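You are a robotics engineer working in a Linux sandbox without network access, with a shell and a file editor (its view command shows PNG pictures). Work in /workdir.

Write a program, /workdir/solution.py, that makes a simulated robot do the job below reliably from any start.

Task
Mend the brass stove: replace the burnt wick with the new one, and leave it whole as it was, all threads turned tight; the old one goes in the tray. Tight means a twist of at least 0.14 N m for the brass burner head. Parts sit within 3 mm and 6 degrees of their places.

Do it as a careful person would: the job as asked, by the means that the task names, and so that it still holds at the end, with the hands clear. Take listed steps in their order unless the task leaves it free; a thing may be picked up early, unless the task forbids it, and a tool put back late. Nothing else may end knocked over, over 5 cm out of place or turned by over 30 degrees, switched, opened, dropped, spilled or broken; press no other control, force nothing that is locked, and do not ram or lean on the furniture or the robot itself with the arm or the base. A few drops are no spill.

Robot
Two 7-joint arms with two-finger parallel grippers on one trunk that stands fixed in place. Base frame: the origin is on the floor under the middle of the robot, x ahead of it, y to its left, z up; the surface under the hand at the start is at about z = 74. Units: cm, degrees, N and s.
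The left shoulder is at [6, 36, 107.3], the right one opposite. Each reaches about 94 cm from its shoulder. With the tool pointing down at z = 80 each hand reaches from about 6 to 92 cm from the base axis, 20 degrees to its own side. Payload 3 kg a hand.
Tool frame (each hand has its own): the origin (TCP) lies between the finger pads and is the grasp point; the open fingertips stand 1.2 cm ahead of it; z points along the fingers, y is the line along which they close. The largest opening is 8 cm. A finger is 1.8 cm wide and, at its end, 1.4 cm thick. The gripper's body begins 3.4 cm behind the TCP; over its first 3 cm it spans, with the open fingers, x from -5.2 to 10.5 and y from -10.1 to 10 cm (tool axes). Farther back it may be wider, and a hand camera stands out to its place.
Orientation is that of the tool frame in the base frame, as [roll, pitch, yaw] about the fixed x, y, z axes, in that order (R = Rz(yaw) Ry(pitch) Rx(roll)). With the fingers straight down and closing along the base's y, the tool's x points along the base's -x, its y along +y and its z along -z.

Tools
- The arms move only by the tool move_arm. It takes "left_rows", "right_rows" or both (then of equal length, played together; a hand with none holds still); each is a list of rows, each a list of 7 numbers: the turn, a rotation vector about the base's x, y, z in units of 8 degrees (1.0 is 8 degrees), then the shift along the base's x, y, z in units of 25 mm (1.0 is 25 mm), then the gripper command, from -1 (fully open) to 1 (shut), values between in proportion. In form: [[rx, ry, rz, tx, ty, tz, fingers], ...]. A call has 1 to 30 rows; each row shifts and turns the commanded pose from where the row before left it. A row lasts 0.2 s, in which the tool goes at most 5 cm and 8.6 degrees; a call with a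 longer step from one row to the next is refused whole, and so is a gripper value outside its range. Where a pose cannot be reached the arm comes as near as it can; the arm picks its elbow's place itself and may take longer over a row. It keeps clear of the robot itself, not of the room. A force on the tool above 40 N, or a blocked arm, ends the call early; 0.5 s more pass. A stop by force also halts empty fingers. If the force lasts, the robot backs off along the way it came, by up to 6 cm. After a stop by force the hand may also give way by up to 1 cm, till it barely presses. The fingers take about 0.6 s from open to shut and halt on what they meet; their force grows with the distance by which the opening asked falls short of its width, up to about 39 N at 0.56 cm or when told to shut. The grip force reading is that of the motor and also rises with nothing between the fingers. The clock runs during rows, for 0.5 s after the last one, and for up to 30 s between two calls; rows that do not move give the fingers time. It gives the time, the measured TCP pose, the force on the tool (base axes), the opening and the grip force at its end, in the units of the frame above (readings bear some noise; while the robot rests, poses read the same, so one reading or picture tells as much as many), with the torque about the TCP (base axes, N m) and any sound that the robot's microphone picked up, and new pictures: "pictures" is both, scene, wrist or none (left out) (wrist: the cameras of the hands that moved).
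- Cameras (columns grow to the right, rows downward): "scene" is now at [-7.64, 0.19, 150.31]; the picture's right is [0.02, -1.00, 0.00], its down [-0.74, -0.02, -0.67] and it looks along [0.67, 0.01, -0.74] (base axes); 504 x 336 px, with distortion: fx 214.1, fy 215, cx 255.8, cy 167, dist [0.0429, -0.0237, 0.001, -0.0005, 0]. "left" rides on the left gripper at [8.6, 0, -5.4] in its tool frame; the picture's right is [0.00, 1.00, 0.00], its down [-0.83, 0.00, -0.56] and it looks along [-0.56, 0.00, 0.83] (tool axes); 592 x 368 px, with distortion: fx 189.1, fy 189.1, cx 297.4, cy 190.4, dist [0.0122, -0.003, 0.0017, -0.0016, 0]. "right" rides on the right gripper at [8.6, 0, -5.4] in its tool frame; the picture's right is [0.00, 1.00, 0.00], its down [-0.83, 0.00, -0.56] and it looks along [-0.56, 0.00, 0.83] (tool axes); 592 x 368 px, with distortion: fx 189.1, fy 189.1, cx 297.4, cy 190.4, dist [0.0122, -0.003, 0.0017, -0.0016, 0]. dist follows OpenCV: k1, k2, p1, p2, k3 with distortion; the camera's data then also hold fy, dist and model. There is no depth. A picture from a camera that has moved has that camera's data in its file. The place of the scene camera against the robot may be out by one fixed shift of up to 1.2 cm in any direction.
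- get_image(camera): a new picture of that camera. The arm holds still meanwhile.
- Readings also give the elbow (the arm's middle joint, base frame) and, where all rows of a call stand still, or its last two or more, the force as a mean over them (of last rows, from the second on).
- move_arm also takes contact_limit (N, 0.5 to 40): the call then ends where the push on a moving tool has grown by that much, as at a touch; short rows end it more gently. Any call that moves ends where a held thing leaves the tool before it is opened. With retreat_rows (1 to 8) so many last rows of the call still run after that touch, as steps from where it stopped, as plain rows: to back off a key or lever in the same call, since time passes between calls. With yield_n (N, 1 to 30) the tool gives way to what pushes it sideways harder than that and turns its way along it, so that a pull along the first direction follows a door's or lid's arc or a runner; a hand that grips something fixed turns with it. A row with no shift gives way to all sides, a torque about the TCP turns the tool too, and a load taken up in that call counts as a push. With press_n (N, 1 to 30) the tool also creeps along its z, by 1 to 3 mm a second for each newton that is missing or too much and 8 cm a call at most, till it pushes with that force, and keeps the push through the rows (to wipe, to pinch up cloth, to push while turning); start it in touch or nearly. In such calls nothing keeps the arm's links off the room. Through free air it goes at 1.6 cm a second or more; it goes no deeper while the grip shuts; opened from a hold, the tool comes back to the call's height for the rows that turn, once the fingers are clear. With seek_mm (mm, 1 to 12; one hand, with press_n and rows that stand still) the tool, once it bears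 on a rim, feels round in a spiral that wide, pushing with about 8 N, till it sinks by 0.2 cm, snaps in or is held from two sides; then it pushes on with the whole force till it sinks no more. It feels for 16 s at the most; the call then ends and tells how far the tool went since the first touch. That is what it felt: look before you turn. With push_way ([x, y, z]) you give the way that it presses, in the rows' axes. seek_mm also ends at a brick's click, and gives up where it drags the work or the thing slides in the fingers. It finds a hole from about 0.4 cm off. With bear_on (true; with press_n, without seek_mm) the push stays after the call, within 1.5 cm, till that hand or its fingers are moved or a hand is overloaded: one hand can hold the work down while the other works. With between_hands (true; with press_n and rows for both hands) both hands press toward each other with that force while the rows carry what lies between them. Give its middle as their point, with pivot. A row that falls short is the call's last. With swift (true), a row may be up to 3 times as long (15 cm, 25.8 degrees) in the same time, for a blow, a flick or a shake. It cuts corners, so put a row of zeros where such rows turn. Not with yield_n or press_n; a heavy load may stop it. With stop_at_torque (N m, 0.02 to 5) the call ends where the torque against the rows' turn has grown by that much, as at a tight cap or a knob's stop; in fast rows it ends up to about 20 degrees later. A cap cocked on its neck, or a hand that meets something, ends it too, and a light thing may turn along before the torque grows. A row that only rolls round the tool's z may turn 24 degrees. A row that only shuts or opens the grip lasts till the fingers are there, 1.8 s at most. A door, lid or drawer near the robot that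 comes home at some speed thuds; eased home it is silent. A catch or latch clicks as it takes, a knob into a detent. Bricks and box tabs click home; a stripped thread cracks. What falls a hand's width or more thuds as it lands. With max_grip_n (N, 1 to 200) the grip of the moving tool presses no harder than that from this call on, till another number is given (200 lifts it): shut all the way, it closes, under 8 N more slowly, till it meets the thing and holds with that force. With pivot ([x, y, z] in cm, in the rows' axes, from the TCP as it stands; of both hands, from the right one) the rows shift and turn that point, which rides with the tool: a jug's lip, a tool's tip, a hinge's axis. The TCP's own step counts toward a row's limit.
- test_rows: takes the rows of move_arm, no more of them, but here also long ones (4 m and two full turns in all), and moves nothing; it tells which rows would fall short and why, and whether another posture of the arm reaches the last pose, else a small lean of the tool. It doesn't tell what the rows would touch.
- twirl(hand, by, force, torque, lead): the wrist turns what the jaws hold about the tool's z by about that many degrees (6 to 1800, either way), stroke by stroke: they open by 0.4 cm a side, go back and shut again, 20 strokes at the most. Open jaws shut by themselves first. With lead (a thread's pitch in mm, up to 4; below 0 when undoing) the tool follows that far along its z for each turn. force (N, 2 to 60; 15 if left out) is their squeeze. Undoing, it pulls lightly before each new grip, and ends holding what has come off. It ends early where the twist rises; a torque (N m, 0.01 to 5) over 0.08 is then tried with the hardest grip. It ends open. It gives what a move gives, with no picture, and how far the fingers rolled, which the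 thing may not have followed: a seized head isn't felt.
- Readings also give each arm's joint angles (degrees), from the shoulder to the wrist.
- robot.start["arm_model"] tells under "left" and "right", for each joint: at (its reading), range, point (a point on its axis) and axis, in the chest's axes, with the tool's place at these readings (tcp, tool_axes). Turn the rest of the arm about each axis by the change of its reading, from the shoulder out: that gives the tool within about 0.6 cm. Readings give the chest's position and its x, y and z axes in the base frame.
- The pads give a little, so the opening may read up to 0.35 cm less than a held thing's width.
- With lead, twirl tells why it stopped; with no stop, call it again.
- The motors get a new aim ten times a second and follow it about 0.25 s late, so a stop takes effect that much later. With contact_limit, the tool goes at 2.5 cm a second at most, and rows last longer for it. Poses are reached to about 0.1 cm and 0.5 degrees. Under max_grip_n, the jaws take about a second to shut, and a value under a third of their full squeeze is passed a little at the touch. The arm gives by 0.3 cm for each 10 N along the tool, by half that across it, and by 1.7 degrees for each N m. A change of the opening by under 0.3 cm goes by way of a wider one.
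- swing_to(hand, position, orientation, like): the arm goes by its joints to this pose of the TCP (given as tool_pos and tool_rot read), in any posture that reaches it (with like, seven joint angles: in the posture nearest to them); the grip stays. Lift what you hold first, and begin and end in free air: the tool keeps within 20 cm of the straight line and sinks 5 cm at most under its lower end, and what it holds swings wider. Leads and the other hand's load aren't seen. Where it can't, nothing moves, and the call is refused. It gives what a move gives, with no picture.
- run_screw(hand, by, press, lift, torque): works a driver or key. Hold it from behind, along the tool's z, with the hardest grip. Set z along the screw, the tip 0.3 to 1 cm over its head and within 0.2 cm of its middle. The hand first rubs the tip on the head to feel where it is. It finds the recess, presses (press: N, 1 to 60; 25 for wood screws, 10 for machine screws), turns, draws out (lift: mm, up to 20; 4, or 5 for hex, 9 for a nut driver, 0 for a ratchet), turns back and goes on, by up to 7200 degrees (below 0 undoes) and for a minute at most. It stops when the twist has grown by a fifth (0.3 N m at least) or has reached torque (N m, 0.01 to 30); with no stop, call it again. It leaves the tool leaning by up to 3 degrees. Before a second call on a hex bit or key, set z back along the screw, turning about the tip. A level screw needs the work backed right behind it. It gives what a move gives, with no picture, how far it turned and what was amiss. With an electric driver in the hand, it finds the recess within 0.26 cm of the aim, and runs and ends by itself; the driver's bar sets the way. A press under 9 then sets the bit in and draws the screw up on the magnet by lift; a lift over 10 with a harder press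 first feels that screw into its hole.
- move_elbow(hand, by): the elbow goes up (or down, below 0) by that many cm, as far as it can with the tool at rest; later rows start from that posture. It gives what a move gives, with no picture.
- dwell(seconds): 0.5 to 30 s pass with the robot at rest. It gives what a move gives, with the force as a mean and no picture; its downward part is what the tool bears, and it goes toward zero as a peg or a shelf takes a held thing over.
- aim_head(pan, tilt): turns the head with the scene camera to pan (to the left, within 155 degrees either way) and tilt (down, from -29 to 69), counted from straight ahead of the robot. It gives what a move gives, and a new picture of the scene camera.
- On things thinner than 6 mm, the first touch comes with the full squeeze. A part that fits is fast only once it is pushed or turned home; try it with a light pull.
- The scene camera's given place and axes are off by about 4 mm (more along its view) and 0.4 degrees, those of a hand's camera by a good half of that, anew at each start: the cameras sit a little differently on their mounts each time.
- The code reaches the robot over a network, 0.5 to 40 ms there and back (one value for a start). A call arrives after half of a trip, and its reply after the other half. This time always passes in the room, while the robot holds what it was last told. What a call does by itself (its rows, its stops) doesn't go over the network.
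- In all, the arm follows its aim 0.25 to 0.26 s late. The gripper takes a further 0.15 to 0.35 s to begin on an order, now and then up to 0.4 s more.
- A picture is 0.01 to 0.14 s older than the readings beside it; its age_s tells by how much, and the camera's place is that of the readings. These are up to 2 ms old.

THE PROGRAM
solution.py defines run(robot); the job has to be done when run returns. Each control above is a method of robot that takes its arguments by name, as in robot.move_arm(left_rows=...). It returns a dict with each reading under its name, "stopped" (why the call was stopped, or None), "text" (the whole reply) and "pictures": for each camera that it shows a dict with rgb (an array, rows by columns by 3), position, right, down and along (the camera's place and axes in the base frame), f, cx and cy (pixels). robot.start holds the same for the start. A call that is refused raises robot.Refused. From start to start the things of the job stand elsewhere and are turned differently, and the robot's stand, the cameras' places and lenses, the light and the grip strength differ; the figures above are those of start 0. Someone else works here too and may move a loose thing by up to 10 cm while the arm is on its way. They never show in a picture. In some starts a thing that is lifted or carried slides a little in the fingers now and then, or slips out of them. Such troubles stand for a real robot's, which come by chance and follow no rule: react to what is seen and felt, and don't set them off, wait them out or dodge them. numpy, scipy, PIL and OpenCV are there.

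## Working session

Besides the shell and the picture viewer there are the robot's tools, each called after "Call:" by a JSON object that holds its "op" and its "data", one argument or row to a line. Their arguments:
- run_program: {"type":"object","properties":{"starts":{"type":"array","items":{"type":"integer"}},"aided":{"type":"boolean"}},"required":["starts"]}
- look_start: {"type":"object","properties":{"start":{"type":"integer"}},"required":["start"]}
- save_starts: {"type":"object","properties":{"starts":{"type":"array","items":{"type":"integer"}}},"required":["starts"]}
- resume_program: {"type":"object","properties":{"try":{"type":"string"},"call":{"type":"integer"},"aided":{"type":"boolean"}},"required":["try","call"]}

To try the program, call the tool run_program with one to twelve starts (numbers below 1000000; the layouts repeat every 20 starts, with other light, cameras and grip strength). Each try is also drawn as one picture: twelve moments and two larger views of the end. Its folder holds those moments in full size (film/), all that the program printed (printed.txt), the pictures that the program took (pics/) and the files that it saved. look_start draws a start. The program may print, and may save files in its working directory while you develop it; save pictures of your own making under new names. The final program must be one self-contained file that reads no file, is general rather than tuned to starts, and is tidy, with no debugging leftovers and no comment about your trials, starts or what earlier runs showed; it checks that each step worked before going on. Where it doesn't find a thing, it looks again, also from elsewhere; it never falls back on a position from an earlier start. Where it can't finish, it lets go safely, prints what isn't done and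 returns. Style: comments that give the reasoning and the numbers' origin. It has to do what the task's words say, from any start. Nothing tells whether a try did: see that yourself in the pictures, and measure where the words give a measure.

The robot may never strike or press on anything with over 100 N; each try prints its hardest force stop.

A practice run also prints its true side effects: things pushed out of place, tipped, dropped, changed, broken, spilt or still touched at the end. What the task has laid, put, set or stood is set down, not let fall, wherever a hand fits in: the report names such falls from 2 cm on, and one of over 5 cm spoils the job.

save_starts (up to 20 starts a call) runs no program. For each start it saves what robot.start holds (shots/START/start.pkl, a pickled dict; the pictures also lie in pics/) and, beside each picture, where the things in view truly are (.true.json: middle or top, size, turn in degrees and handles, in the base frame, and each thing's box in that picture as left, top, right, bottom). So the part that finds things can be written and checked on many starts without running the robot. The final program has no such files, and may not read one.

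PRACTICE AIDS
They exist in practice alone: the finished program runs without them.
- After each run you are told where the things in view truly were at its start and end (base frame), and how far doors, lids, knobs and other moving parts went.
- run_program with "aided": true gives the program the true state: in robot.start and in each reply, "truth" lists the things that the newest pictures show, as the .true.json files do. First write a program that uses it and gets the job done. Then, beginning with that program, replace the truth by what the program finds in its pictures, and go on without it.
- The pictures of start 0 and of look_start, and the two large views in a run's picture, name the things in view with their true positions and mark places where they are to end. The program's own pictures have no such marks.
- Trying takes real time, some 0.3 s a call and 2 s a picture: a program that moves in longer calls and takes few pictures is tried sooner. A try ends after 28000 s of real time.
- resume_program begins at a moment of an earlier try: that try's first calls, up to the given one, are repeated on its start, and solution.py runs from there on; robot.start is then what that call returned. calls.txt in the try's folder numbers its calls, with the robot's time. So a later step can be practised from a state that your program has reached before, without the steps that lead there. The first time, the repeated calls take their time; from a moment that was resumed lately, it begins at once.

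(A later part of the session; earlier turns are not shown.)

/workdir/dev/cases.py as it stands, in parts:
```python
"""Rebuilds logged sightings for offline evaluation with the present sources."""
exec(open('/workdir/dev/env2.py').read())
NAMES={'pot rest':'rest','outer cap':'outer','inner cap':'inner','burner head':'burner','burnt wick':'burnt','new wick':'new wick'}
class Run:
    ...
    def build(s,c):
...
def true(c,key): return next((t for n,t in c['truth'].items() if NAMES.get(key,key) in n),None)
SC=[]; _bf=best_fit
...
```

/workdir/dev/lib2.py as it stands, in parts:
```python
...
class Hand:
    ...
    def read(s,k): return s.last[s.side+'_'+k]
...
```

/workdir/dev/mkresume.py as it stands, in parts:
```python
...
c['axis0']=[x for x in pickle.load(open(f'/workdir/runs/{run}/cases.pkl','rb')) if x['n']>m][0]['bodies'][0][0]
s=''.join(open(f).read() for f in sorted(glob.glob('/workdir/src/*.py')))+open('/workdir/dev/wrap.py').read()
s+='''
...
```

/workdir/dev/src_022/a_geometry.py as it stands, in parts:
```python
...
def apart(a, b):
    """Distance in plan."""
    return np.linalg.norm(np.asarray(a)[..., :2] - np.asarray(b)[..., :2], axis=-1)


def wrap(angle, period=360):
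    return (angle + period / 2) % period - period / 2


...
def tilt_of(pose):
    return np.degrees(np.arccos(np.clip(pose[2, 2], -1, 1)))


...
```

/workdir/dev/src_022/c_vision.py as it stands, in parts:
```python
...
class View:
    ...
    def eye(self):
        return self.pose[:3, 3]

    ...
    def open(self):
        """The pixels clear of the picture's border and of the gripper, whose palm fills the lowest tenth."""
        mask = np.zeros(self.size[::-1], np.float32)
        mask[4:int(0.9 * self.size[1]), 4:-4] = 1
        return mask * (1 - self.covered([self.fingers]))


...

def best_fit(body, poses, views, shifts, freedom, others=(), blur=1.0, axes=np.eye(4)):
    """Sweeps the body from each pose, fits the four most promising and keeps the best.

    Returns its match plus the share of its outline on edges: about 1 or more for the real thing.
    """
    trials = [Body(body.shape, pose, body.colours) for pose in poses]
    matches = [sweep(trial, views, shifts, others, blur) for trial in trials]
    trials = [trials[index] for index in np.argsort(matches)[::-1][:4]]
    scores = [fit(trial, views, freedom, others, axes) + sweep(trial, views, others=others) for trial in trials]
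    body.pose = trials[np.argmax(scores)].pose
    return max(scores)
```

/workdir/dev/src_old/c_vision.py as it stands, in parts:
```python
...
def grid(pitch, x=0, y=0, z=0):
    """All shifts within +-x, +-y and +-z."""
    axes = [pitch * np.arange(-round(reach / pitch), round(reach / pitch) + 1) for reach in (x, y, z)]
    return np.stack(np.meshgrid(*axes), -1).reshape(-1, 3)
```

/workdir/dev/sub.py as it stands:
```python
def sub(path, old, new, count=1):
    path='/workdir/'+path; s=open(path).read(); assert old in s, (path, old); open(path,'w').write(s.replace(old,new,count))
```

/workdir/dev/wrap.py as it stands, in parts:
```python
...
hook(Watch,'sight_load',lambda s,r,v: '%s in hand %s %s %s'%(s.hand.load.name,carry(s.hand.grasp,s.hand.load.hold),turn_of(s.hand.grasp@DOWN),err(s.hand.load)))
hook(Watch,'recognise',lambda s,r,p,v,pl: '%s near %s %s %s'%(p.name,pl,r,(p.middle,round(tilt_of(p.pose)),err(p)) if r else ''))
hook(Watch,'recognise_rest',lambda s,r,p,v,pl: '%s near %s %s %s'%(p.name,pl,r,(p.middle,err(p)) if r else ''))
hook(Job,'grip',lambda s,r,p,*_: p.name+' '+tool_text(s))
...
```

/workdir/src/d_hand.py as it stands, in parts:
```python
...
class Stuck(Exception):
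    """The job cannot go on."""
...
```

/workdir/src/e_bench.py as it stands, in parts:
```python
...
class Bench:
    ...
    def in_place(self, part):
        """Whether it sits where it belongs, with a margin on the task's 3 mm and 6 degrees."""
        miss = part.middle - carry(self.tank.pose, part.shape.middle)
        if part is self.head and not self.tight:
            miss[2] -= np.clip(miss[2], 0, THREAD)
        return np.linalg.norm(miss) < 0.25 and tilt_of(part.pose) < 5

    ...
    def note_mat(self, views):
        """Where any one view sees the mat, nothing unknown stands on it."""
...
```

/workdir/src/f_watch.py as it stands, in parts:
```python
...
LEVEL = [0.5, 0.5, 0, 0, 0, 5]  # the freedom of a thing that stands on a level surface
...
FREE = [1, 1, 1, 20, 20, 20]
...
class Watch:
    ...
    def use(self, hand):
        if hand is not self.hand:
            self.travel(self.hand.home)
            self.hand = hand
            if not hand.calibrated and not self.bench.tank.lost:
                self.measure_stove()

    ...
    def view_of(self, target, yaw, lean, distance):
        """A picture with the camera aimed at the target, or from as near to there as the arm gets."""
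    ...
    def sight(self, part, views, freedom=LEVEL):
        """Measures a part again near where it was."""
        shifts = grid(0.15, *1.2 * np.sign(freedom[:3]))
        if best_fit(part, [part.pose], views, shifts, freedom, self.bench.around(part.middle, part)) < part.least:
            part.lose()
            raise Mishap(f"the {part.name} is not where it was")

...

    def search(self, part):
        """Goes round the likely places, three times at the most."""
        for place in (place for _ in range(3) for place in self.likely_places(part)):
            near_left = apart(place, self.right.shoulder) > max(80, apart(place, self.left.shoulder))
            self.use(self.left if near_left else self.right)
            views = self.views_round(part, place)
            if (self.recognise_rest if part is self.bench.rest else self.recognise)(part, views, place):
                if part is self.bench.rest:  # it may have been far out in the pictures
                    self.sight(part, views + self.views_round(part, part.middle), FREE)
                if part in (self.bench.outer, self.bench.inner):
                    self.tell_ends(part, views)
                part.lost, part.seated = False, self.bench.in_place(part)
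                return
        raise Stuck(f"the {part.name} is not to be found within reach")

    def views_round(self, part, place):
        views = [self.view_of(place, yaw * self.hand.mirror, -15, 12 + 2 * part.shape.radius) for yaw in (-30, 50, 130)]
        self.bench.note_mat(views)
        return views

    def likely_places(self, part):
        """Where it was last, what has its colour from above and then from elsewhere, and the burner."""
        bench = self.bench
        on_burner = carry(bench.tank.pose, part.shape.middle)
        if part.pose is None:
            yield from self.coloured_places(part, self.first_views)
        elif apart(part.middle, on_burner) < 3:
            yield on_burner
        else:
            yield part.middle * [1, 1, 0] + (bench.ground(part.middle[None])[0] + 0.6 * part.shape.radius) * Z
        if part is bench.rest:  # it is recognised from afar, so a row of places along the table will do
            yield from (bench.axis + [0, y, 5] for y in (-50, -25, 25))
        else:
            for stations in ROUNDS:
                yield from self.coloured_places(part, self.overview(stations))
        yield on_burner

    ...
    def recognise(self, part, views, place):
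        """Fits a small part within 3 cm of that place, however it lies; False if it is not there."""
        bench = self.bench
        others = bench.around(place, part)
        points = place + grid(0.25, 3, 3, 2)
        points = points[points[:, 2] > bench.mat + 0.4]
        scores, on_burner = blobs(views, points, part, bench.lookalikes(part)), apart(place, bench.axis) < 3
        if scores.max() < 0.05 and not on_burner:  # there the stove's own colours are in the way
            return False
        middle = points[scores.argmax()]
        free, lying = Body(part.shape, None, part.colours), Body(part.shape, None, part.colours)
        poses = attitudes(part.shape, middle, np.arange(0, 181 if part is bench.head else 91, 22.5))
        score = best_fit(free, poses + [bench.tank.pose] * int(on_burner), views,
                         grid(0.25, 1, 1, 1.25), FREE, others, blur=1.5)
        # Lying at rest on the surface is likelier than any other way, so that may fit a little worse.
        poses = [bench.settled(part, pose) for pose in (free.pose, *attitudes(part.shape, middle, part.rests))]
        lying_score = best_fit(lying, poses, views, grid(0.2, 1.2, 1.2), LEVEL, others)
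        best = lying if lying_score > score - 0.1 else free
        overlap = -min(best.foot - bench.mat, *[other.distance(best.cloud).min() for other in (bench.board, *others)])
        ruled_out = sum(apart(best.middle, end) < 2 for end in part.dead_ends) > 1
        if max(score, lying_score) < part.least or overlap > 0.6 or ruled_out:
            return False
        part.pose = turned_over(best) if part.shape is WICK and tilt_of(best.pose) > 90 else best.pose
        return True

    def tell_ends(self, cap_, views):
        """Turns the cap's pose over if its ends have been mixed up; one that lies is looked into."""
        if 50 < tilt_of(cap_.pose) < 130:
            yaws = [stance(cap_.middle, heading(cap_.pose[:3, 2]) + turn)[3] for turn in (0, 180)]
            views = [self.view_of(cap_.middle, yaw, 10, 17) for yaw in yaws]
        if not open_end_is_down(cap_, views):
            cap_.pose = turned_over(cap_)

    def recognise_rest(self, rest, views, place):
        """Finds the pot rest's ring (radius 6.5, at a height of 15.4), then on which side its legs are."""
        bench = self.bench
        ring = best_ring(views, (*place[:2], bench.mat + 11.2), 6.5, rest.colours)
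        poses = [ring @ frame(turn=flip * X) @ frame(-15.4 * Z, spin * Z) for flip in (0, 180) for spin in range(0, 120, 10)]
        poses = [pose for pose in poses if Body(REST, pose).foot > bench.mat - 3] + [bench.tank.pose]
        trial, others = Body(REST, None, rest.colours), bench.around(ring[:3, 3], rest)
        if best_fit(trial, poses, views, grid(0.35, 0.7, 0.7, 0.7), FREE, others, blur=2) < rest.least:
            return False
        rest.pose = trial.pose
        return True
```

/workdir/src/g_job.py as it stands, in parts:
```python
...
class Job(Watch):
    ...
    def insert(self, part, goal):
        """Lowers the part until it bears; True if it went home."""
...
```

View /workdir/view/out.png

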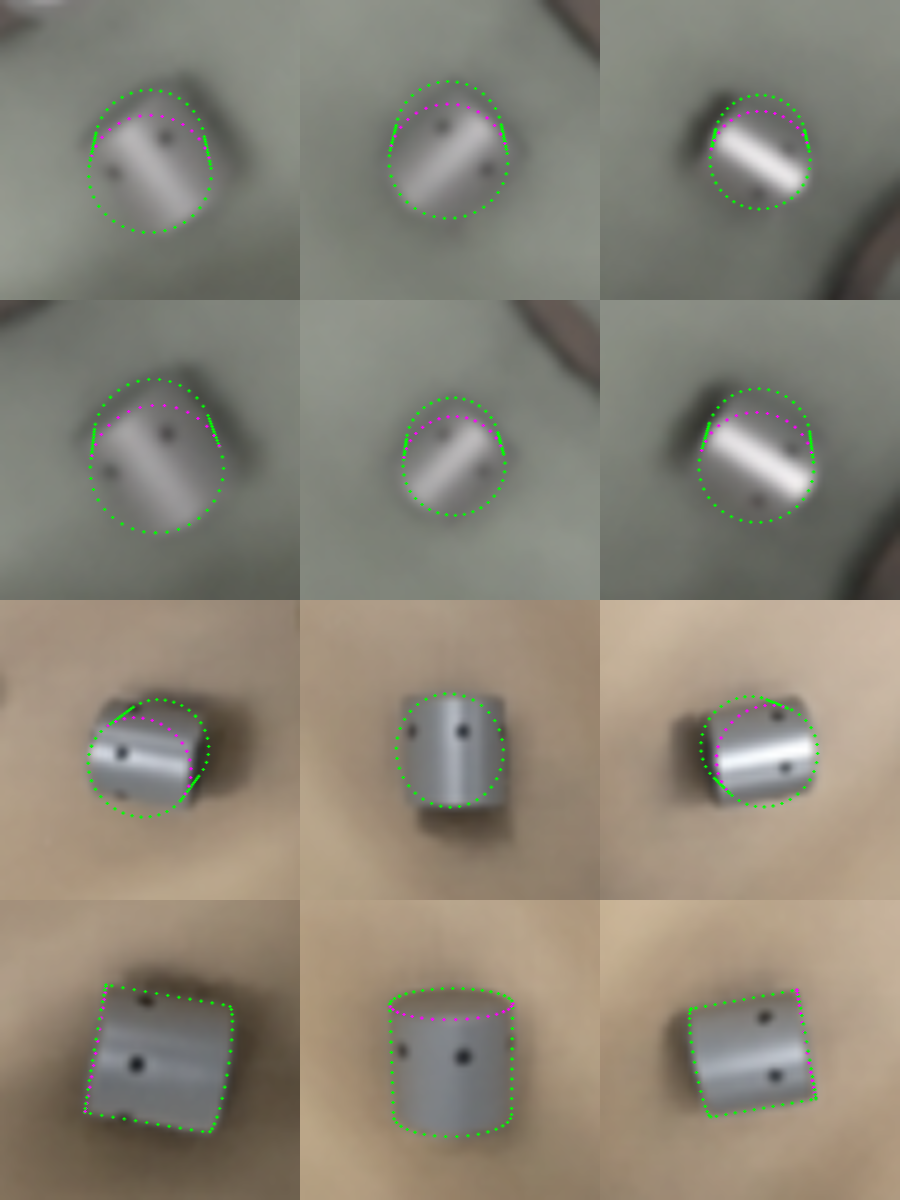

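```bash
cd /workdir && python - <<'E'
import sys; sys.path.insert(0,'/workdir/dev')
from sub import sub
sub('src/c_vision.py','''others=(), blur=1.0, axes=np.eye(4)):
    """Sweeps the body from each pose, fits the four most promising and keeps the best.''','''others=(), blur=1.0, axes=np.eye(4), count=4):
    """Sweeps the body from each pose, fits the `count` most promising and keeps the best.''')
sub('src/c_vision.py','np.argsort(matches)[::-1][:4]]','np.argsort(matches)[::-1][:count]]')
s=open('/workdir/src/f_watch.py').read()
a=s.index('    def search(self, part):'); b=s.index('    def likely_places')
s=s[:a]+'''    def search(self, part):
        """Goes round the likely places, three times at the most."""
        bench = self.bench
        recognise = self.recognise_rest if part is bench.rest else self.recognise
        for place in (place for _ in range(3) for place in self.likely_places(part)):
            near_left = apart(place, self.right.shoulder) > max(80, apart(place, self.left.shoulder))
            self.use(self.left if near_left else self.right)
            views = self.views_round(part, place, (-30, 50, 130), -15, 12)
            score = recognise(part, views, place)
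            if score and part is bench.rest:  # it may have been far out in the pictures
                self.sight(part, views + self.views_round(part, part.middle, (-30, 50, 130), -15, 12), FREE)
            elif 0 < score < 1.5 * part.least:  # a weak match is tried again from closer and lower down
                views += self.views_round(part, part.middle, (170, 90, 10), 5, 9)
                score = recognise(part, views, part.middle)
            if score:
                if part in (bench.outer, bench.inner):
                    self.tell_ends(part, views)
                part.lost, part.seated = False, bench.in_place(part)
                return
        raise Stuck(f"the {part.name} is not to be found within reach")

    def views_round(self, part, place, yaws, lean, distance):
        views = [self.view_of(place, yaw * self.hand.mirror, lean, distance + 2 * part.shape.radius) for yaw in yaws]
        self.bench.note_mat(views)
        return views

'''+s[b:]
open('/workdir/src/f_watch.py','w').write(s)
sub('src/f_watch.py','''however it lies; False if it is not there."""''','''however it lies. Returns its score, or 0."""''')
sub('src/f_watch.py','''in the way
            return False''','''in the way
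            return 0''')
sub('src/f_watch.py','grid(0.2, 1.2, 1.2), LEVEL, others)','grid(0.2, 1.2, 1.2), LEVEL, others, count=8)')
sub('src/f_watch.py','''or ruled_out:
            return False''','''or ruled_out:
            return 0''')
sub('src/f_watch.py','''else best.pose
        return True''','''else best.pose
        return max(score, lying_score)''')
sub('src/f_watch.py','''        if best_fit(trial, poses, views, grid(0.35, 0.7, 0.7, 0.7), FREE, others, blur=2) < rest.least:
            return False
        rest.pose = trial.pose
        return True''','''        score = best_fit(trial, poses, views, grid(0.35, 0.7, 0.7, 0.7), FREE, others, blur=2)
        if score < rest.least:
            return 0
        rest.pose = trial.pose
        return score''')
sub('dev/wrap.py',"'%s near %s %s %s'%(p.name,pl,r,(p.middle,round","'%s near %s %s %s'%(p.name,pl,bool(r),(p.middle,round")
sub('dev/wrap.py',"'%s near %s %s %s'%(p.name,pl,r,(p.middle,err","'%s near %s %s %s'%(p.name,pl,bool(r),(p.middle,err")
E
cat > /tmp/r2.py <<'E'
exec(open('/workdir/dev/cases.py').read())
for run in sorted(glob.glob('/workdir/runs/02[56]*'))[int(sys.argv[1])::2]:
    R=Run(run.split('/')[-1])
    for c in R.cases:
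        if c['name']!='recognise' or c['args'][0][1] in('new wick',): continue
        job,(part,views,place)=R.build(c); t=true(c,part.name); SC.clear(); t0=time.process_time()
        r=job.recognise(part,views,place)
        if SC: print(R.run[-11:],c['n'],part.name,SC,'%.2f'%r,r and (round(tilt_of(part.pose)),t and t['tilt'],t and part.middle-t['centre']),'%.0fs'%(time.process_time()-t0),flush=True)
E
(OMP_NUM_THREADS=1 python /tmp/r2.py 0 > /tmp/o1 & OMP_NUM_THREADS=1 python /tmp/r2.py 1 > /tmp/o2; wait); cat /tmp/o1 /tmp/o2 | sort -k3 | cut -c1-130
```

```text
026_start35 173 burner head [0.83, 1.01] 1.01 (46, 0, array([-0.09, -0.22,  0.2 ])) 15s
025_start31 139 burner head [1.24, 1.16] 1.24 (46, 49, array([-0.04,  0.02, -0.01])) 19s
025_start31 222 burner head [1.36, 1.37] 1.37 (0, 0, array([ 0.02,  0.02, -0.  ])) 16s
026_start36 209 burner head [1.37, 1.39] 1.39 (0, 0, array([-0.01, -0.03, -0.01])) 15s
025_start32 202 burner head [1.42, 1.43] 1.43 (0, 0, array([-0.02,  0.03, -0.01])) 21s
026_start38 200 burner head [1.44, 1.48] 1.48 (0, 0, array([ 0.  , -0.  , -0.01])) 15s
025_start32 159 burner head [1.46, 1.49] 1.49 (0, 0, array([-0.  ,  0.01, -0.01])) 16s
026_start40 248 burner head [1.49, 1.44] 1.49 (46, 46, array([ 0.01, -0.04,  0.11])) 15s
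025_start32 229 burner head [1.54, 1.53] 1.54 (0, 0, array([-0.03,  0.05, -0.01])) 16s
026_start34 162 burnt wick [1.49, 1.47] 1.49 (0, 0, array([-0.05,  0.04, -0.02])) 7s
025_start31 152 burnt wick [1.69, 0.0] 1.69 (3, 0, array([0.03, 0.06, 0.02])) 6s
025_start31 165 burnt wick [1.72, 0.0] 1.72 (10, 0, array([ 0.01, -0.05,  0.13])) 5s
025_start45 151 burnt wick [1.75, 1.75] 1.75 (90, 90, array([-0.  , -0.02, -0.02])) 7s
025_start45 166 burnt wick [1.78, 1.79] 1.79 (90, 90, array([ 0.06, -0.02, -0.02])) 6s
026_start39 311 inner cap [0.94, 0.92] 0.94 (90, 90, array([-0.03, -0.03,  0.01])) 5s
026_start39 302 inner cap [0.95, 0.91] 0.95 (0, 90, array([-0.01, -0.07, -0.03])) 5s
026_start39 293 inner cap [0.95, 0.9] 0.95 (0, 90, array([-0.03, -0.03, -0.03])) 6s
026_start39 105 inner cap [0.96, 0.92] 0.96 (0, 90, array([ 0.01, -0.15, -0.03])) 5s
026_start33 74 inner cap [0.99, 0.95] 0.99 (0, 90, array([ 0.  , -0.08, -0.04])) 6s
026_start33 263 inner cap [1.03, 1.28] 1.28 (90, 90, array([ 0.06,  0.02, -0.01])) 6s
026_start40 346 inner cap [1.39, 1.41] 1.41 (0, 0, array([-0.01,  0.  , -0.01])) 6s
026_start33 287 inner cap [1.47, 1.45] 1.47 (0, 0, array([ 0.02,  0.02, -0.04])) 7s
026_start35 91 inner cap [1.94, 0.0] 1.94 (1, 0, array([ 0.02,  0.  , -0.02])) 6s
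026_start38 307 outer cap [1.43, 1.54] 1.54 (90, 90, array([ 0.06, -0.03, -0.06])) 7s
025_start32 418 outer cap [1.47, 1.72] 1.72 (90, 90, array([-0.03,  0.03,  0.04])) 7s
026_start40 79 outer cap [1.61, 1.76] 1.76 (0, 180, array([0.04, 0.02, 0.06])) 7s
025_start32 349 outer cap [1.63, 1.75] 1.75 (90, 90, array([-0.01,  0.07, -0.06])) 7s
026_start40 386 outer cap [1.71, 1.68] 1.71 (90, 90, array([0.01, 0.06, 0.07])) 8s
026_start37 328 outer cap [1.74, 1.73] 1.74 (90, 90, array([ 0.04,  0.06, -0.08])) 6s
025_start30 76 outer cap [1.9, 1.39] 1.90 (5, 0, array([-0.04, -0.1 , -0.06])) 10s
025_start32 397 outer cap [1.93, 1.88] 1.93 (0, 180, array([-0.02,  0.06,  0.03])) 7s
025_start32 78 outer cap [1.94, 1.91] 1.94 (0, 180, array([-0.05,  0.06,  0.03])) 7s
026_start40 409 outer cap [1.96, 1.95] 1.96 (0, 0, array([0.02, 0.06, 0.06])) 5s
026_start38 344 outer cap [1.97, 1.95] 1.97 (0, 0, array([-0.01,  0.05,  0.03])) 8s
026_start37 78 outer cap [2.01, 1.09] 2.01 (34, 140, array([-0.01, -0.01, -0.03])) 12s
025_start32 441 outer cap [2.01, 2.0] 2.01 (0, 0, array([-0.01,  0.04,  0.03])) 7s
026_start38 77 outer cap [2.02, 2.02] 2.02 (0, 180, array([-0.  ,  0.03,  0.03])) 8s
026_start37 362 outer cap [2.02, 2.03] 2.03 (0, 0, array([-0.02,  0.03,  0.01])) 6s
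```

```bash
cd /workdir; ls; cat mk.sh; wc -l src/*.py; ls runs | tail -20; cat x5.py
```

```text
dev
mk.sh
pics
runs
shots
solution.py
src
start0
tab.py
v.py
view
#!/bin/bash
# ./mk.sh            final program
# ./mk.sh dev [x.py] with the logging wrapper and extra hooks
cd /workdir
cat src/*.py > solution.py
if [ "$1" = dev ]; then cat dev/wrap.py >> solution.py; [ -n "$2" ] && cat dev/$2 >> solution.py; fi
python -c "import solution" && wc -l solution.py
  198 src/a_geometry.py
  121 src/b_shapes.py
  279 src/c_vision.py
  202 src/d_hand.py
  312 src/e_bench.py
  295 src/f_watch.py
  354 src/g_job.py
 1761 total
023_start21
023_start22
023_start23
023_start24
023_start25
024_start25
025_start27
025_start29
025_start30
025_start31
025_start32
025_start45
026_start33
026_start34
026_start35
026_start36
026_start37
026_start38
026_start39
026_start40cat: x5.py: No such file or directory
```

```bash
cd /workdir; cat src/a_geometry.py src/b_shapes.py src/c_vision.py
```

```text
"""Replaces the burnt wick of the brass stove.

The stove is taken apart from the top (pot rest, outer cap, inner cap, burner head, wick) and
built up again in the reverse order. Each thing is found by its colour and then measured by
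laying its outline on the edges in the hand camera's pictures. Units: cm, degrees, N, N m.
"""
import collections
import contextlib
import copy
import functools
import itertools

import cv2
import numpy as np
from scipy.spatial.transform import Rotation

X, Y, Z = np.eye(3)


# ---------------------------------------------------------------- geometry

def frame(at=(0, 0, 0), turn=(0, 0, 0)):
    """A 4x4 pose from a place and a rotation vector in degrees."""
    pose = np.eye(4)
    pose[:3, :3] = cv2.Rodrigues(np.radians(np.array(turn, float)))[0]
    pose[:3, 3] = at
    return pose


def turn_of(pose):
    return Rotation.from_matrix(pose[:3, :3]).as_rotvec(degrees=True)


def inverse(pose):
    back = np.eye(4)
    back[:3, :3] = pose[:3, :3].T
    back[:3, 3] = -pose[:3, 3] @ pose[:3, :3]
    return back


def carry(pose, points):
    return np.asarray(points, float) @ pose[:3, :3].T + pose[:3, 3]


def about(point, turn):
    return frame(point, turn) @ frame(-np.asarray(point))


def unit(vectors):
    return vectors / (np.linalg.norm(vectors, axis=-1, keepdims=True) + 1e-12)


def apart(a, b):
    """Distance in plan."""
    return np.linalg.norm(np.asarray(a)[..., :2] - np.asarray(b)[..., :2], axis=-1)


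def wrap(angle, period=360):
    return (angle + period / 2) % period - period / 2


def heading(vector):
    return np.degrees(np.arctan2(vector[1], vector[0]))


def level(angle):
    return np.array([np.cos(np.radians(angle)), np.sin(np.radians(angle)), 0])


def tilt_of(pose):
    return np.degrees(np.arccos(np.clip(pose[2, 2], -1, 1)))


def steps(length, pitch):
    """Evenly spaced fractions along an edge of that length."""
    count = max(1, round(length / pitch))
    return (np.arange(count) + 0.5) / count


def tilted(tilts, pitch):
    """Turns that bring z to each of these tilts, about `pitch` degrees apart all round."""
    return [frame(turn=tilt * level(way)) for tilt in tilts for way in 360 * steps(360 * np.sin(np.radians(tilt)), pitch)]


def grid(pitch, x=0, y=0, z=0):
    """All shifts within +-x, +-y and +-z, as one list with z running fastest."""
    axes = [pitch * np.arange(-round(reach / pitch), round(reach / pitch) + 1) for reach in (x, y, z)]
    return np.stack(np.meshgrid(*axes, indexing="ij"), -1).reshape(-1, 3)


class Solid:
    """A piece of a shape. Its edges are rows of (point, tangent, normals of the two faces)."""

    def place(self, pose, edges):
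        self.back = inverse(pose)
        self.edges = np.array(edges, float) @ pose[:3, :3].T
        self.edges[:, 0] += pose[:3, 3]


class Turned(Solid):
    """A solid of revolution; its (radius, height) outline runs counter-clockwise."""
    FACETS = 48
    CELL = 0.02

    def __init__(self, outline, pose=np.eye(4), pitch=0.2):
        outline = np.array(outline, float)
        runs = np.roll(outline, -1, 0) - outline
        normals = unit(runs[:, ::-1] * [1, -1])

        def spin(rz, angle):
            return np.stack(np.broadcast_arrays(rz[0] * np.cos(angle), rz[0] * np.sin(angle), rz[1]), -1)

        edges = []
        around = 2 * np.pi * np.arange(self.FACETS) / self.FACETS
        half = np.pi / self.FACETS
        for corner, run, normal, before in zip(outline, runs, normals, np.roll(normals, 1, 0)):
            if corner[0] > 0:
                a = 2 * np.pi * steps(2 * np.pi * corner[0], pitch)
                edges.append([spin(corner, a), spin((1, 0), a + np.pi / 2), spin(before, a), spin(normal, a)])
            if abs(normal[0]) > 0.1 and corner[0] + run[0] / 2 > 0:
                edges += [[spin(corner + share * run, around), spin(unit(run), around),
                           spin(normal, around - half), spin(normal, around + half)]
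                          for share in steps(np.linalg.norm(run), pitch)]
        self.place(pose, np.concatenate([np.stack(edge, 1) for edge in edges]))

        self.low = np.array([0, outline[:, 1].min() - 1])
        self.high = outline.max(0) + 1
        inside = np.zeros(np.int32((self.high - self.low) / self.CELL + 2)[::-1], np.uint8)
        cv2.fillPoly(inside, [np.int32(np.round((outline - self.low) / self.CELL))], 1)
        self.table = self.CELL * (cv2.distanceTransform(1 - inside, cv2.DIST_L2, 5)
                                  - cv2.distanceTransform(inside, cv2.DIST_L2, 5))

    def distance(self, points):
        local = carry(self.back, points)
        r, z = np.hypot(local[..., 0], local[..., 1]), local[..., 2]
        near_r, near_z = np.minimum(r, self.high[0]), np.clip(z, self.low[1], self.high[1])
        cell = self.table[np.int32((near_z - self.low[1]) / self.CELL + 0.5), np.int32(near_r / self.CELL + 0.5)]
        return cell + np.hypot(r - near_r, z - near_z)


class Block(Solid):
    def __init__(self, low, high, pose=np.eye(4), pitch=0.4):
        self.middle, self.half = np.add(high, low) / 2, np.subtract(high, low) / 2
        edges = []
        for along, a, b in ((X, Y, Z), (Y, Z, X), (Z, X, Y)):
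            for a_, b_ in itertools.product((a, -a), (b, -b)):
                edges += [[self.middle + self.half * (a_ + b_ + (2 * share - 1) * along), along, a_, b_]
                          for share in steps(2 * self.half @ along, pitch)]
        self.place(pose, edges)

    def distance(self, points):
        out = np.abs(carry(self.back, points) - self.middle) - self.half
        return np.linalg.norm(np.maximum(out, 0), axis=-1) + np.minimum(out.max(-1), 0)


class Shape:
    def __init__(self, *solids):
        self.solids = solids
        self.edges = np.concatenate([solid.edges for solid in solids])
        self.sharp = np.sum(self.edges[:, 2] * self.edges[:, 3], 1) < 0.3
        self.exposed = np.concatenate([
            np.all([other.distance(solid.edges[:, 0]) > 0.03 for other in solids if other is not solid]
                   + [np.ones(len(solid.edges), bool)], 0) for solid in solids])
        points = self.edges[:, 0]
        self.cloud = points[np.unique(np.round(points / 0.4), axis=0, return_index=True)[1]]
        self.middle = (points.min(0) + points.max(0)) / 2
        self.radius = np.linalg.norm(points - self.middle, axis=1).max()

    def distance(self, points):
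        return np.min([solid.distance(points) for solid in self.solids], 0)


class Body:
    def __init__(self, shape, pose, colours=()):
        self.shape, self.pose, self.colours = shape, pose, colours
        self.lost = pose is None  # it has to be looked for; the pose is then only where it was last

    @property
    def middle(self):
        return carry(self.pose, self.shape.middle)

    @property
    def cloud(self):
        return carry(self.pose, self.shape.cloud)

    @property
    def foot(self):
        return carry(self.pose, self.shape.edges[:, 0])[:, 2].min()

    def distance(self, points):
        """Signed distance to the surface; far points get that to the bounding sphere, which is less."""
        rough = np.linalg.norm(points - self.middle, axis=-1) - self.shape.radius
        near = rough < 4.5
        if near.any():
            rough[near] = self.shape.distance(carry(inverse(self.pose), points[near]))
        return rough


# ---------------------------------------------------------------- the things
# Sizes were measured by fitting these outlines to close pictures. The stove and all its parts
# share one frame: the origin lies under the middle of the tank, x points away from the pump.
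# So a part is in its place when its pose equals the tank's.

def rod(radius, low, high, pose=np.eye(4), pitch=0.2):
    return Turned([(0, low), (radius, low), (radius, high), (0, high)], pose, pitch)


def cap(shoulder, wall):
    """Both caps stand on the floor of the burner head, 11.2 above the tank's foot."""
    radius, top = np.max(shoulder, 0)
    return Shape(Turned([(radius - wall, 11.2), (radius, 11.2), *shoulder,
                         (0, top), (0, top - wall), (radius - wall, top - wall)]))


THIRDS = [frame(turn=(0, 0, angle)) for angle in (0, 120, 240)]
DOME = [(6.23 * np.cos(a) ** 0.613, 1.78 + 3.87 * np.sin(a) ** 0.613) for a in np.radians(np.arange(0, 81, 10))]
STEM = Turned([(0, 6.6), (2.1, 6.6), (2.15, 7.09), (2.0, 7.09), (1.95, 6.8),  # the dish round its foot
               (0.6, 6.8), (0.6, 9.11), (0.38, 9.11), (0.38, 9.76), (0, 9.76)])
PUMP = Turned([(0, 5.5), (0.65, 5.5), (0.65, 7.19), (0.2, 7.19), (0.2, 8), (0.67, 8), (0.67, 8.69), (0, 8.69)],
              frame((0, 0, 3.05), (0, -90, 0)))
SOCKETS = [Turned([(0, 1.92), (0.56, 1.92), (0.56, 4.16), (0.42, 4.16), (0.42, 2.4), (0, 2.4)],
                  third @ frame((6.62, 0, 0))) for third in THIRDS]
TANK = Shape(Turned([(0, 0), (5.93, 0), (5.93, 0.4), (6.23, 0.5), *DOME, (0, 5.65)], pitch=0.4),
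             rod(0.74, 5.4, 5.7, frame(4.29 * level(-60))), STEM, PUMP, *SOCKETS)
REST = Shape(Turned([(6.06, 15.33), (6.98, 15.33), (6.98, 15.5), (6.06, 15.5)], pitch=0.4),
             rod(1.085, 15.28, 16.3, pitch=0.4),
             *[Block((0, -0.245, 15.26), (6.97, 0.245, 16.37), third) for third in THIRDS],
             *[rod(0.283, 2.4, 15.33, third @ frame((6.59, 0, 0)), 0.4) for third in THIRDS])
BURNER = Shape(STEM)
WICK = Shape(Turned([(0.86, 6.8), (1.73, 6.8), (1.9, 6.97), (1.9, 7.83), (1.73, 8), (0.86, 8),
                     (0.71, 7.85), (0.71, 6.95)]))
HEAD = Shape(Turned([(0.45, 9.2), (0.97, 9.2), (0.97, 10.4), (2.19, 10.4), (2.19, 11.61), (2.13, 11.67),
                     (2.02, 11.67), (2.02, 11.14), (0.81, 11.34), (0.81, 12.69), (0.69, 12.81), (0, 12.81),
                     (0, 10), (0.45, 10)]))
INNER_CAP = cap([(1.11, 13.35)], 0.17)
OUTER_CAP = cap([(1.855, 13.94), (1.705, 14.09)], 0.12)

THREAD = 0.4  # how much higher the head stands before its thread takes

TABLE = 74.0  # as described; measured anew from the stove's height
# The board's origin is the middle of its top; it carries one low peg. The tray's lies on the table.
BOARD_HEIGHT = 1.2
BOARD = Shape(Block((-11, -17, -BOARD_HEIGHT), (11, 17, 0)), rod(0.6, 0, 0.8, frame((-4.9, -12.1, 0))))
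TRAY_FLOOR = 0.4
TRAY = Shape(Block((-4.5, -5.5, 0), (4.5, 5.5, TRAY_FLOOR)),
             *[Block(low, (4.5, 5.5, 2.6), frame(turn=(0, 0, angle)))
               for low in ((4.1, -5.5, 0), (-4.5, 5.1, 0)) for angle in (0, 180)])

# Colours as ranges of ln(R/G), ln(G/B) and ln(G), each less that of the table's mat in the same
# camera, which takes out the light and the colour cast. The ranges hold what the things showed.
COLOURS = {
    "mat": ((-0.04, 0.04), (-0.04, 0.04), (-1.0, 0.45)),
    "wood": ((0.18, 0.42), (0.1, 0.45), (-0.8, 0.8)),
    "red": ((0.95, 3.0), (-0.25, 0.27), (-2.5, 0.3)),
    "brass": ((0.27, 0.8), (0.52, 1.6), (-2.0, 0.8)),
    "rust": ((0.45, 1.3), (0.25, 0.75), (-3.3, 0.3)),
    "iron": ((0.11, 0.26), (-0.09, 0.05), (-2.2, -0.4)),
    "steel": ((0.02, 0.14), (-0.16, -0.045), (-1.3, 0.7)),
    "white": ((0.06, 0.2), (-0.045, 0.1), (-0.5, 1.5)),
    "char": ((0.19, 0.45), (0.03, 0.235), (-2.6, -0.6)),
}


class Part(Body):
    """A loose part and the way to handle it.

    hold: where the TCP goes in the plain grip from above; waist: the height of the middle of what
    the pads meet; width, gap: the jaws' opening on it and round it; rests: the tilts it lies still
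    at; entry: how far above its place it first meets the stove; least: the score of `best_fit` that
    counts as seeing it, about two thirds of its usual one.
    """

    def __init__(self, name, shape, colours, hold, waist, width, gap, squeeze, rests, entry, least):
        super().__init__(shape, None, colours)
        self.name, self.rests, self.entry, self.least = name, rests, entry, least
        self.hold, self.waist = np.array(hold, float), waist * Z
        self.width, self.gap, self.squeeze = width, gap, squeeze
        self.seated, self.failed_grips = True, []
        self.dead_ends = []  # places where it seemed to lie but could not be gripped

    def lose(self):
        self.lost, self.seated = True, False


# Further holds for a pot rest that has fallen over, each clear of its other members by 0.5 or more:
# (place on a spoke or leg, the tool's angle outwards from the rest's axis, width there).
FALLEN_REST_HOLDS = (((3.2, 0, 15.8), 30, 0.48), ((6.59, 0, 12), 60, 0.56), ((6.59, 0, 12), 75, 0.56),
                     ((6.59, 0, 4), 135, 0.56), ((6.59, 0, 4), 150, 0.56))


def make_parts():
    # The holds keep the fingertips (1.2 past the TCP) just above the rim that each part stands in.
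    # Wicks get a soft grip, caps a middling one; the head and the thin spoke need all there is.
    wick = dict(shape=WICK, hold=8.5 * Z, waist=7.4, width=3.75, gap=5.4, squeeze=20, rests=(0, 90), entry=3)
    return (Part("pot rest", REST, ("iron",), (2.15, 0, 15.8), 15.8, 0.48, 2.2, 200, (0, 75, 180), 1.8, 0.9),
            Part("outer cap", OUTER_CAP, ("rust", "char"), 13.15 * Z, 12.65, 3.7, 5.4, 25, (0, 90, 180), 2.2, 1.0),
            Part("inner cap", INNER_CAP, ("steel",), 13.1 * Z, 12.3, 2.2, 3.8, 25, (0, 90, 180), 1.65, 0.75),
            Part("burner head", HEAD, ("brass", "rust"), 11.3 * Z, 11.05, 4.33, 6.2, 200, (0, 46, 90, 143), 0.6, 0.8),
            Part("burnt wick", colours=("char",), least=0.9, **wick),
            Part("new wick", colours=("white",), least=1.3, **wick))


@functools.lru_cache(None)
def joined(*shapes):
    return Shape(*[solid for shape in shapes for solid in shape.solids])


@functools.lru_cache(None)
def gripper(opening, whole):
    """The fingers, with the whole span of the housing or only the palm that its camera looks past."""
    half = opening / 2
    solids = [Block((-5.2, -10.1, -20), (10.5, 10.1, -3.4), pitch=1) if whole
              else Block((-3, -10.1, -6), (1.8, 10.1, -3.4), pitch=1)]
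    for side in (frame(), frame(turn=(0, 0, 180))):
        solids += [Block((-0.9, half, -0.7), (0.9, half + 1.4, 1.2), side),
                   Block((-1, -1.9, -3.6), (1, 0, 0), side @ frame((0, half + 1.6, 0), (32, 0, 0)))]
    return Shape(*solids)


# ---------------------------------------------------------------- pictures

# A hand camera in its tool frame, as the robot's description gives it, and how far off that may be.
CAMERA = frame((8.6, 0, -5.4), (0, -34.19, 0)) @ frame(turn=(0, 0, 90))
MOUNT_PLAY = [0.3, 0.3, 0.3, 0.4, 0.4, 0.4]


def sample(image, pixels):
    """The image's values at any array of pixels."""
    flat = np.float32(pixels).reshape(-1, 2)
    padded = np.resize(flat, (len(flat) // 1000 + 1, 1000, 2)) if len(flat) else np.zeros((1, 1, 2), "f")
    values = cv2.remap(image, padded, None, cv2.INTER_LINEAR).reshape(-1, *image.shape[2:])
    return values[:len(flat)].reshape(pixels.shape[:-1] + image.shape[2:])


class View:
    """One picture of a hand's camera. Its place comes from the tool's, which is read more exactly."""

    def __init__(self, picture, hand):
        self.hand, self.tool = hand, hand.pose
        self.fingers = Body(gripper(round(hand.opening, 1), False), self.tool)
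        self.focal = np.array([picture["f"], picture["fy"]])
        self.centre = np.array([picture["cx"], picture["cy"]])
        self.lens = np.array(picture["dist"], float)
        self.rgb = cv2.GaussianBlur(np.float32(picture["rgb"]), (0, 0), 0.6)
        self.size = np.array(self.rgb.shape[1::-1])
        self.edge_maps = {}

    def tint(self):
        red, green, blue = np.log(self.rgb + 4).transpose(2, 0, 1)
        return np.dstack([red - green, green - blue, green])

    @property
    def pose(self):
        return self.tool @ CAMERA @ self.hand.mount

    @property
    def eye(self):
        return self.pose[:3, 3]

    def project(self, points):
        local = carry(inverse(self.pose), points)
        depth = np.maximum(local[..., 2], 1e-3)
        x, y = np.clip(local[..., 0] / depth, -2.5, 2.5), np.clip(local[..., 1] / depth, -2.5, 2.5)
        k1, k2, p1, p2, k3 = self.lens
        r = x * x + y * y
        gain = 1 + r * (k1 + r * (k2 + r * k3))
        bent = np.stack([x * gain + 2 * p1 * x * y + p2 * (r + 2 * x * x),
                         y * gain + 2 * p2 * x * y + p1 * (r + 2 * y * y)], -1)
        return np.where((r < 4)[..., None], bent * self.focal + self.centre, -999.0)

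    def hidden(self, points, bodies):
        """Marches from each point to the camera, by steps as long as the clear distance."""
        way = self.eye - points
        length = np.linalg.norm(way, axis=1)
        way /= length[:, None]
        hit = np.zeros(len(points), bool)
        for body in bodies:
            gone = np.full(len(points), 0.05)
            for _ in range(40):
                live = np.flatnonzero(~hit & (gone < length))
                if not len(live):
                    break
                clear = body.distance(points[live] + way[live] * gone[live, None])
                hit[live] = clear < 0.01 * gone[live]
                gone[live] += np.maximum(clear, 0.04 + 0.025 * gone[live])
        return hit

    def coloured(self, colours):
        bounds = np.array([COLOURS[colour] for colour in colours]) + self.hand.mat_tint[:, None]
        return np.float32(np.any([cv2.inRange(self.tint, *bound.T) for bound in bounds], 0))

    def edges(self, colours, blur):
        """Per pixel: the direction of any edge, and the way out of the given colours at their border.

        The first is a doubled angle, so that contrast of either sign counts. It saturates at a
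        step of about a twentieth of the brightness, well above the grain.
        """
        def slopes(image):
            return [cv2.Sobel(image, -1, *order, scale=1 / 8) for order in ((1, 0), (0, 1))]

        if (colours, blur) not in self.edge_maps:
            gx, gy = slopes(self.rgb)
            xx, yy, xy = (gx * gx).sum(2), (gy * gy).sum(2), (gx * gy).sum(2)
            total = xx + yy + 3 * (1.5 + 0.02 * self.rgb.mean(2)) ** 2
            outside = -2 * self.coloured(colours) if colours else 0 * total
            maps = np.dstack([(xx - yy) / total, 2 * xy / total, *slopes(outside)])
            self.edge_maps[colours, blur] = cv2.GaussianBlur(maps, (0, 0), blur)
        return self.edge_maps[colours, blur]

    def covered(self, bodies):
        """The pixels that these bodies fill, each solid taken as convex, and two more all round."""
        mask = np.zeros(self.size[::-1], np.float32)
        for body in bodies:
            for solid in body.shape.solids:
                pixels = self.project(carry(body.pose, solid.edges[:, 0]))
                pixels = pixels[pixels[:, 0] > -999]
                if len(pixels):
                    cv2.fillConvexPoly(mask, cv2.convexHull(np.int32(np.round(pixels))), 1)
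        return cv2.dilate(mask, np.ones((5, 5)))

    def open(self):
        """The pixels clear of the picture's border and of the gripper, whose palm fills the lowest tenth."""
        mask = np.zeros(self.size[::-1], np.float32)
        mask[4:int(0.9 * self.size[1]), 4:-4] = 1
        return mask * (1 - self.covered([self.fingers]))


def votes(views, points, colours, known=(), blur=0.0):
    """For each point: in how many views it has one of the colours, and how many show it at all.

    `blur` (cm) takes the share of the colour round the point instead.
    """
    hits, seen = np.zeros((2, len(points)))
    for view in views:
        free = view.open * (1 - view.covered(known))
        both = np.dstack([free * view.coloured(colours), free])
        if blur:
            spread = blur * view.focal[0] / np.linalg.norm(points.mean(0) - view.eye)
            both = cv2.GaussianBlur(both, (0, 0), spread)
        values = sample(both, view.project(points))
        hits += values[:, 0]
        seen += values[:, 1]
    return hits, seen


def blobs(views, points, part, known=()):
    """The share of the part's colour round each point, less that in a wider ring.

    So a patch of the part's size scores 0.2 to 0.6, and the edge of a large area of that colour little.
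    """
    shares = []
    for reach in (1, 2.7):
        hits, seen = votes(views, points, part.colours, known, reach * min(1.5, 0.55 * part.shape.radius))
        shares.append(hits / (seen + 0.5))
    return shares[0] - 1.2 * shares[1]


def best_ring(views, place, radius, colours):
    """The pose of the ring with a hub that stands out best, within 21 cm of the place and 11 up or down."""
    cells = grid(0.7, 21, 21, 11.2) + place
    # The roots favour what all views agree on; the wide blur takes out large areas of the colour.
    share = np.float32(sum(sign * np.sqrt(votes([view], cells, colours, blur=blur)[0])
                           for view in views for sign, blur in ((1, 0.5), (-1, 3)))).reshape(61, 61, 33)
    marks = [radius * level(angle) for angle in range(0, 360, 15)] + [(0, 0, 0)] * 3
    found = []
    for turn in tilted(range(0, 91, 10), 10):
        scores = sum(np.roll(share, -step, (0, 1, 2)) for step in np.int32(np.round(carry(turn, marks) / 0.7)))
        found.append((scores.max(), frame(cells[scores.argmax()]) @ turn))
    return max(found, key=lambda ring: ring[0])[1]


def peaks(points, scores, least, count, spacing):
    """The best-scoring points, no two nearer than `spacing`."""
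    scores, found = scores.copy(), []
    while len(found) < count and scores.max() > least:
        found.append(points[scores.argmax()])
        scores[apart(points, found[-1]) < spacing] = 0
    return found


# ---------------------------------------------------------------- fitting shapes to pictures

class Outline:
    """The contours and sharp edges of a body that one view can see."""

    def __init__(self, view, body, others=()):
        self.view = view
        edges = body.shape.edges
        sight = carry(inverse(body.pose), view.eye) - edges[:, 0]
        a, b = (np.sum(edges[:, face] * sight, 1) > 0 for face in (2, 3))
        index = np.flatnonzero(((a != b) | (a & body.shape.sharp)) & body.shape.exposed)
        index = index[sample(view.open, view.project(carry(body.pose, edges[index, 0]))) > 0.9]
        lifted = carry(body.pose, edges[index, 0] + 0.04 * unit(edges[index, 2] + edges[index, 3]))
        index = index[~view.hidden(lifted, [body, *others])]
        self.points, self.tangents, self.contour = edges[index, 0], edges[index, 1], (a != b)[index]
        # Tangents run so that the picture's normals point away from the body.
        outward = np.sum(np.cross(sight[index], self.tangents) * (edges[index, 2] + edges[index, 3]), 1)
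        self.tangents = self.tangents * np.where(outward > 0, 1, -1)[:, None]

    def pixels(self, pose):
        return self.view.project(carry(pose, self.points))

    def normals(self, pose):
        along = self.view.project(carry(pose, self.points + 0.01 * self.tangents)) - self.pixels(pose)
        return unit(along[:, ::-1] * [1, -1])

    def agreement(self, pose, shifts, colours, blur):
        """For each shift of the body, the summed match between its edges and the picture's."""
        nx, ny = self.normals(pose).T
        wanted = np.c_[nx * nx - ny * ny, 2 * nx * ny, nx * self.contour, ny * self.contour]
        pixels = self.view.project(carry(pose, self.points) + shifts[:, None])
        return np.sum(sample(self.view.edges(colours, blur), pixels) * wanted, (1, 2))

    def measure(self, pose, spread):
        """Finds the likeliest picture edge across each point: (place, normal, weight)."""
        pixels, normals = self.pixels(pose), self.normals(pose)
        across = np.arange(-2.5 * spread - 1.5, 2.5 * spread + 1.6, 0.5)
        lines = pixels[:, None] + across[:, None] * normals[:, None]
        sideways = (normals[:, ::-1] * [1, -1])[:, None]
        colours = sum(sample(self.view.rgb, lines + k * sideways) for k in (-1, 0, 1)) / 3
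        slope = np.linalg.norm(colours[:, 2:] - colours[:, :-2], axis=2)
        left, peak, right = slope[:, :-2], slope[:, 1:-1], slope[:, 2:]
        offset = across[2:-2] + 0.25 * (right - left) / np.maximum(2 * peak - left - right, 1e-6)
        strength = peak ** 2 / (peak ** 2 + (4 + 0.08 * colours[:, 2:-2].mean(2)) ** 2)
        weight = np.where((peak >= left) & (peak > right), strength * np.exp(-0.5 * (offset / spread) ** 2), 0)
        best = np.arange(len(pixels)), weight.argmax(1)
        found = pixels + normals * np.where(weight[best] > 0, offset[best], 0)[:, None]
        return found, normals, weight[best] * np.where(self.contour, 1, 0.4)


def solve(misses, priors, values):
    """One Gauss-Newton step on weighted misses (pixels), each value tied loosely to zero."""
    now = misses(values)
    slopes = np.stack([(misses(values + 0.01 * step) - now) / 0.01 for step in np.eye(len(values))], 1)
    tie = 1 / np.square(priors)
    return values - np.linalg.solve(slopes.T @ slopes + np.diag(tie), slopes.T @ now + tie * values)


def fit(body, views, freedom, others=(), axes=np.eye(4), with_mount=False):
    """Moves the body until its outline lies on the pictures' edges; returns the share that does.

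    `freedom` tells how far it may shift (cm) and turn (degrees) along the given axes.
    `with_mount` also fits how the camera sits on the hand.
    """
    freedom = np.r_[freedom, MOUNT_PLAY if with_mount else np.zeros(6)]
    free = np.flatnonzero(freedom)
    pivot = axes.copy()
    pivot[:3, 3] = body.middle
    hand = views[0].hand
    start, mount = inverse(pivot) @ body.pose, hand.mount

    def apply(values):
        change = np.zeros(12)
        change[free] = values
        body.pose = pivot @ frame(change[:3], change[3:6]) @ start
        hand.mount = mount @ frame(change[6:9], change[9:])

    def misses(values):
        apply(values)
        return np.concatenate([np.sqrt(weight) * np.sum((outline.pixels(body.pose) - found) * normals, 1)
                               for outline, (found, normals, weight) in zip(outlines, measured)])

    values = np.zeros(len(free))
    for round_, spread in enumerate((3, 3, 2, 2, 1.4, 1, 1, 0.8)):  # pixels searched, coarse to fine
        if round_ in (0, 5):
            outlines = [o for o in (Outline(view, body, others) for view in views) if len(o.points)]
        if not outlines:
            return 0.0
        measured = [outline.measure(body.pose, spread) for outline in outlines]
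        values = solve(misses, freedom[free], values)
        apply(values)
    weights = np.concatenate([weight[o.contour] for o, (_, _, weight) in zip(outlines, measured)])
    return weights.sum() / max(len(weights), 20)


def sweep(body, views, shifts=np.zeros((1, 3)), others=(), blur=1.0):
    """Moves the body by the shift that matches the pictures best; returns the mean match there."""
    outlines = [Outline(view, body, others) for view in views]
    match = sum(outline.agreement(body.pose, shifts, body.colours, blur) for outline in outlines)
    body.pose = frame(shifts[match.argmax()]) @ body.pose
    return match.max() / max(20, sum(len(outline.points) for outline in outlines))


def best_fit(body, poses, views, shifts, freedom, others=(), blur=1.0, axes=np.eye(4), count=4):
    """Sweeps the body from each pose, fits the `count` most promising and keeps the best.

    Returns its match plus the share of its outline on edges: about 1 or more for the real thing.
    """
    trials = [Body(body.shape, pose, body.colours) for pose in poses]
    matches = [sweep(trial, views, shifts, others, blur) for trial in trials]
    trials = [trials[index] for index in np.argsort(matches)[::-1][:count]]
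    scores = [fit(trial, views, freedom, others, axes) + sweep(trial, views, others=others) for trial in trials]
    body.pose = trials[np.argmax(scores)].pose
    return max(scores)
```

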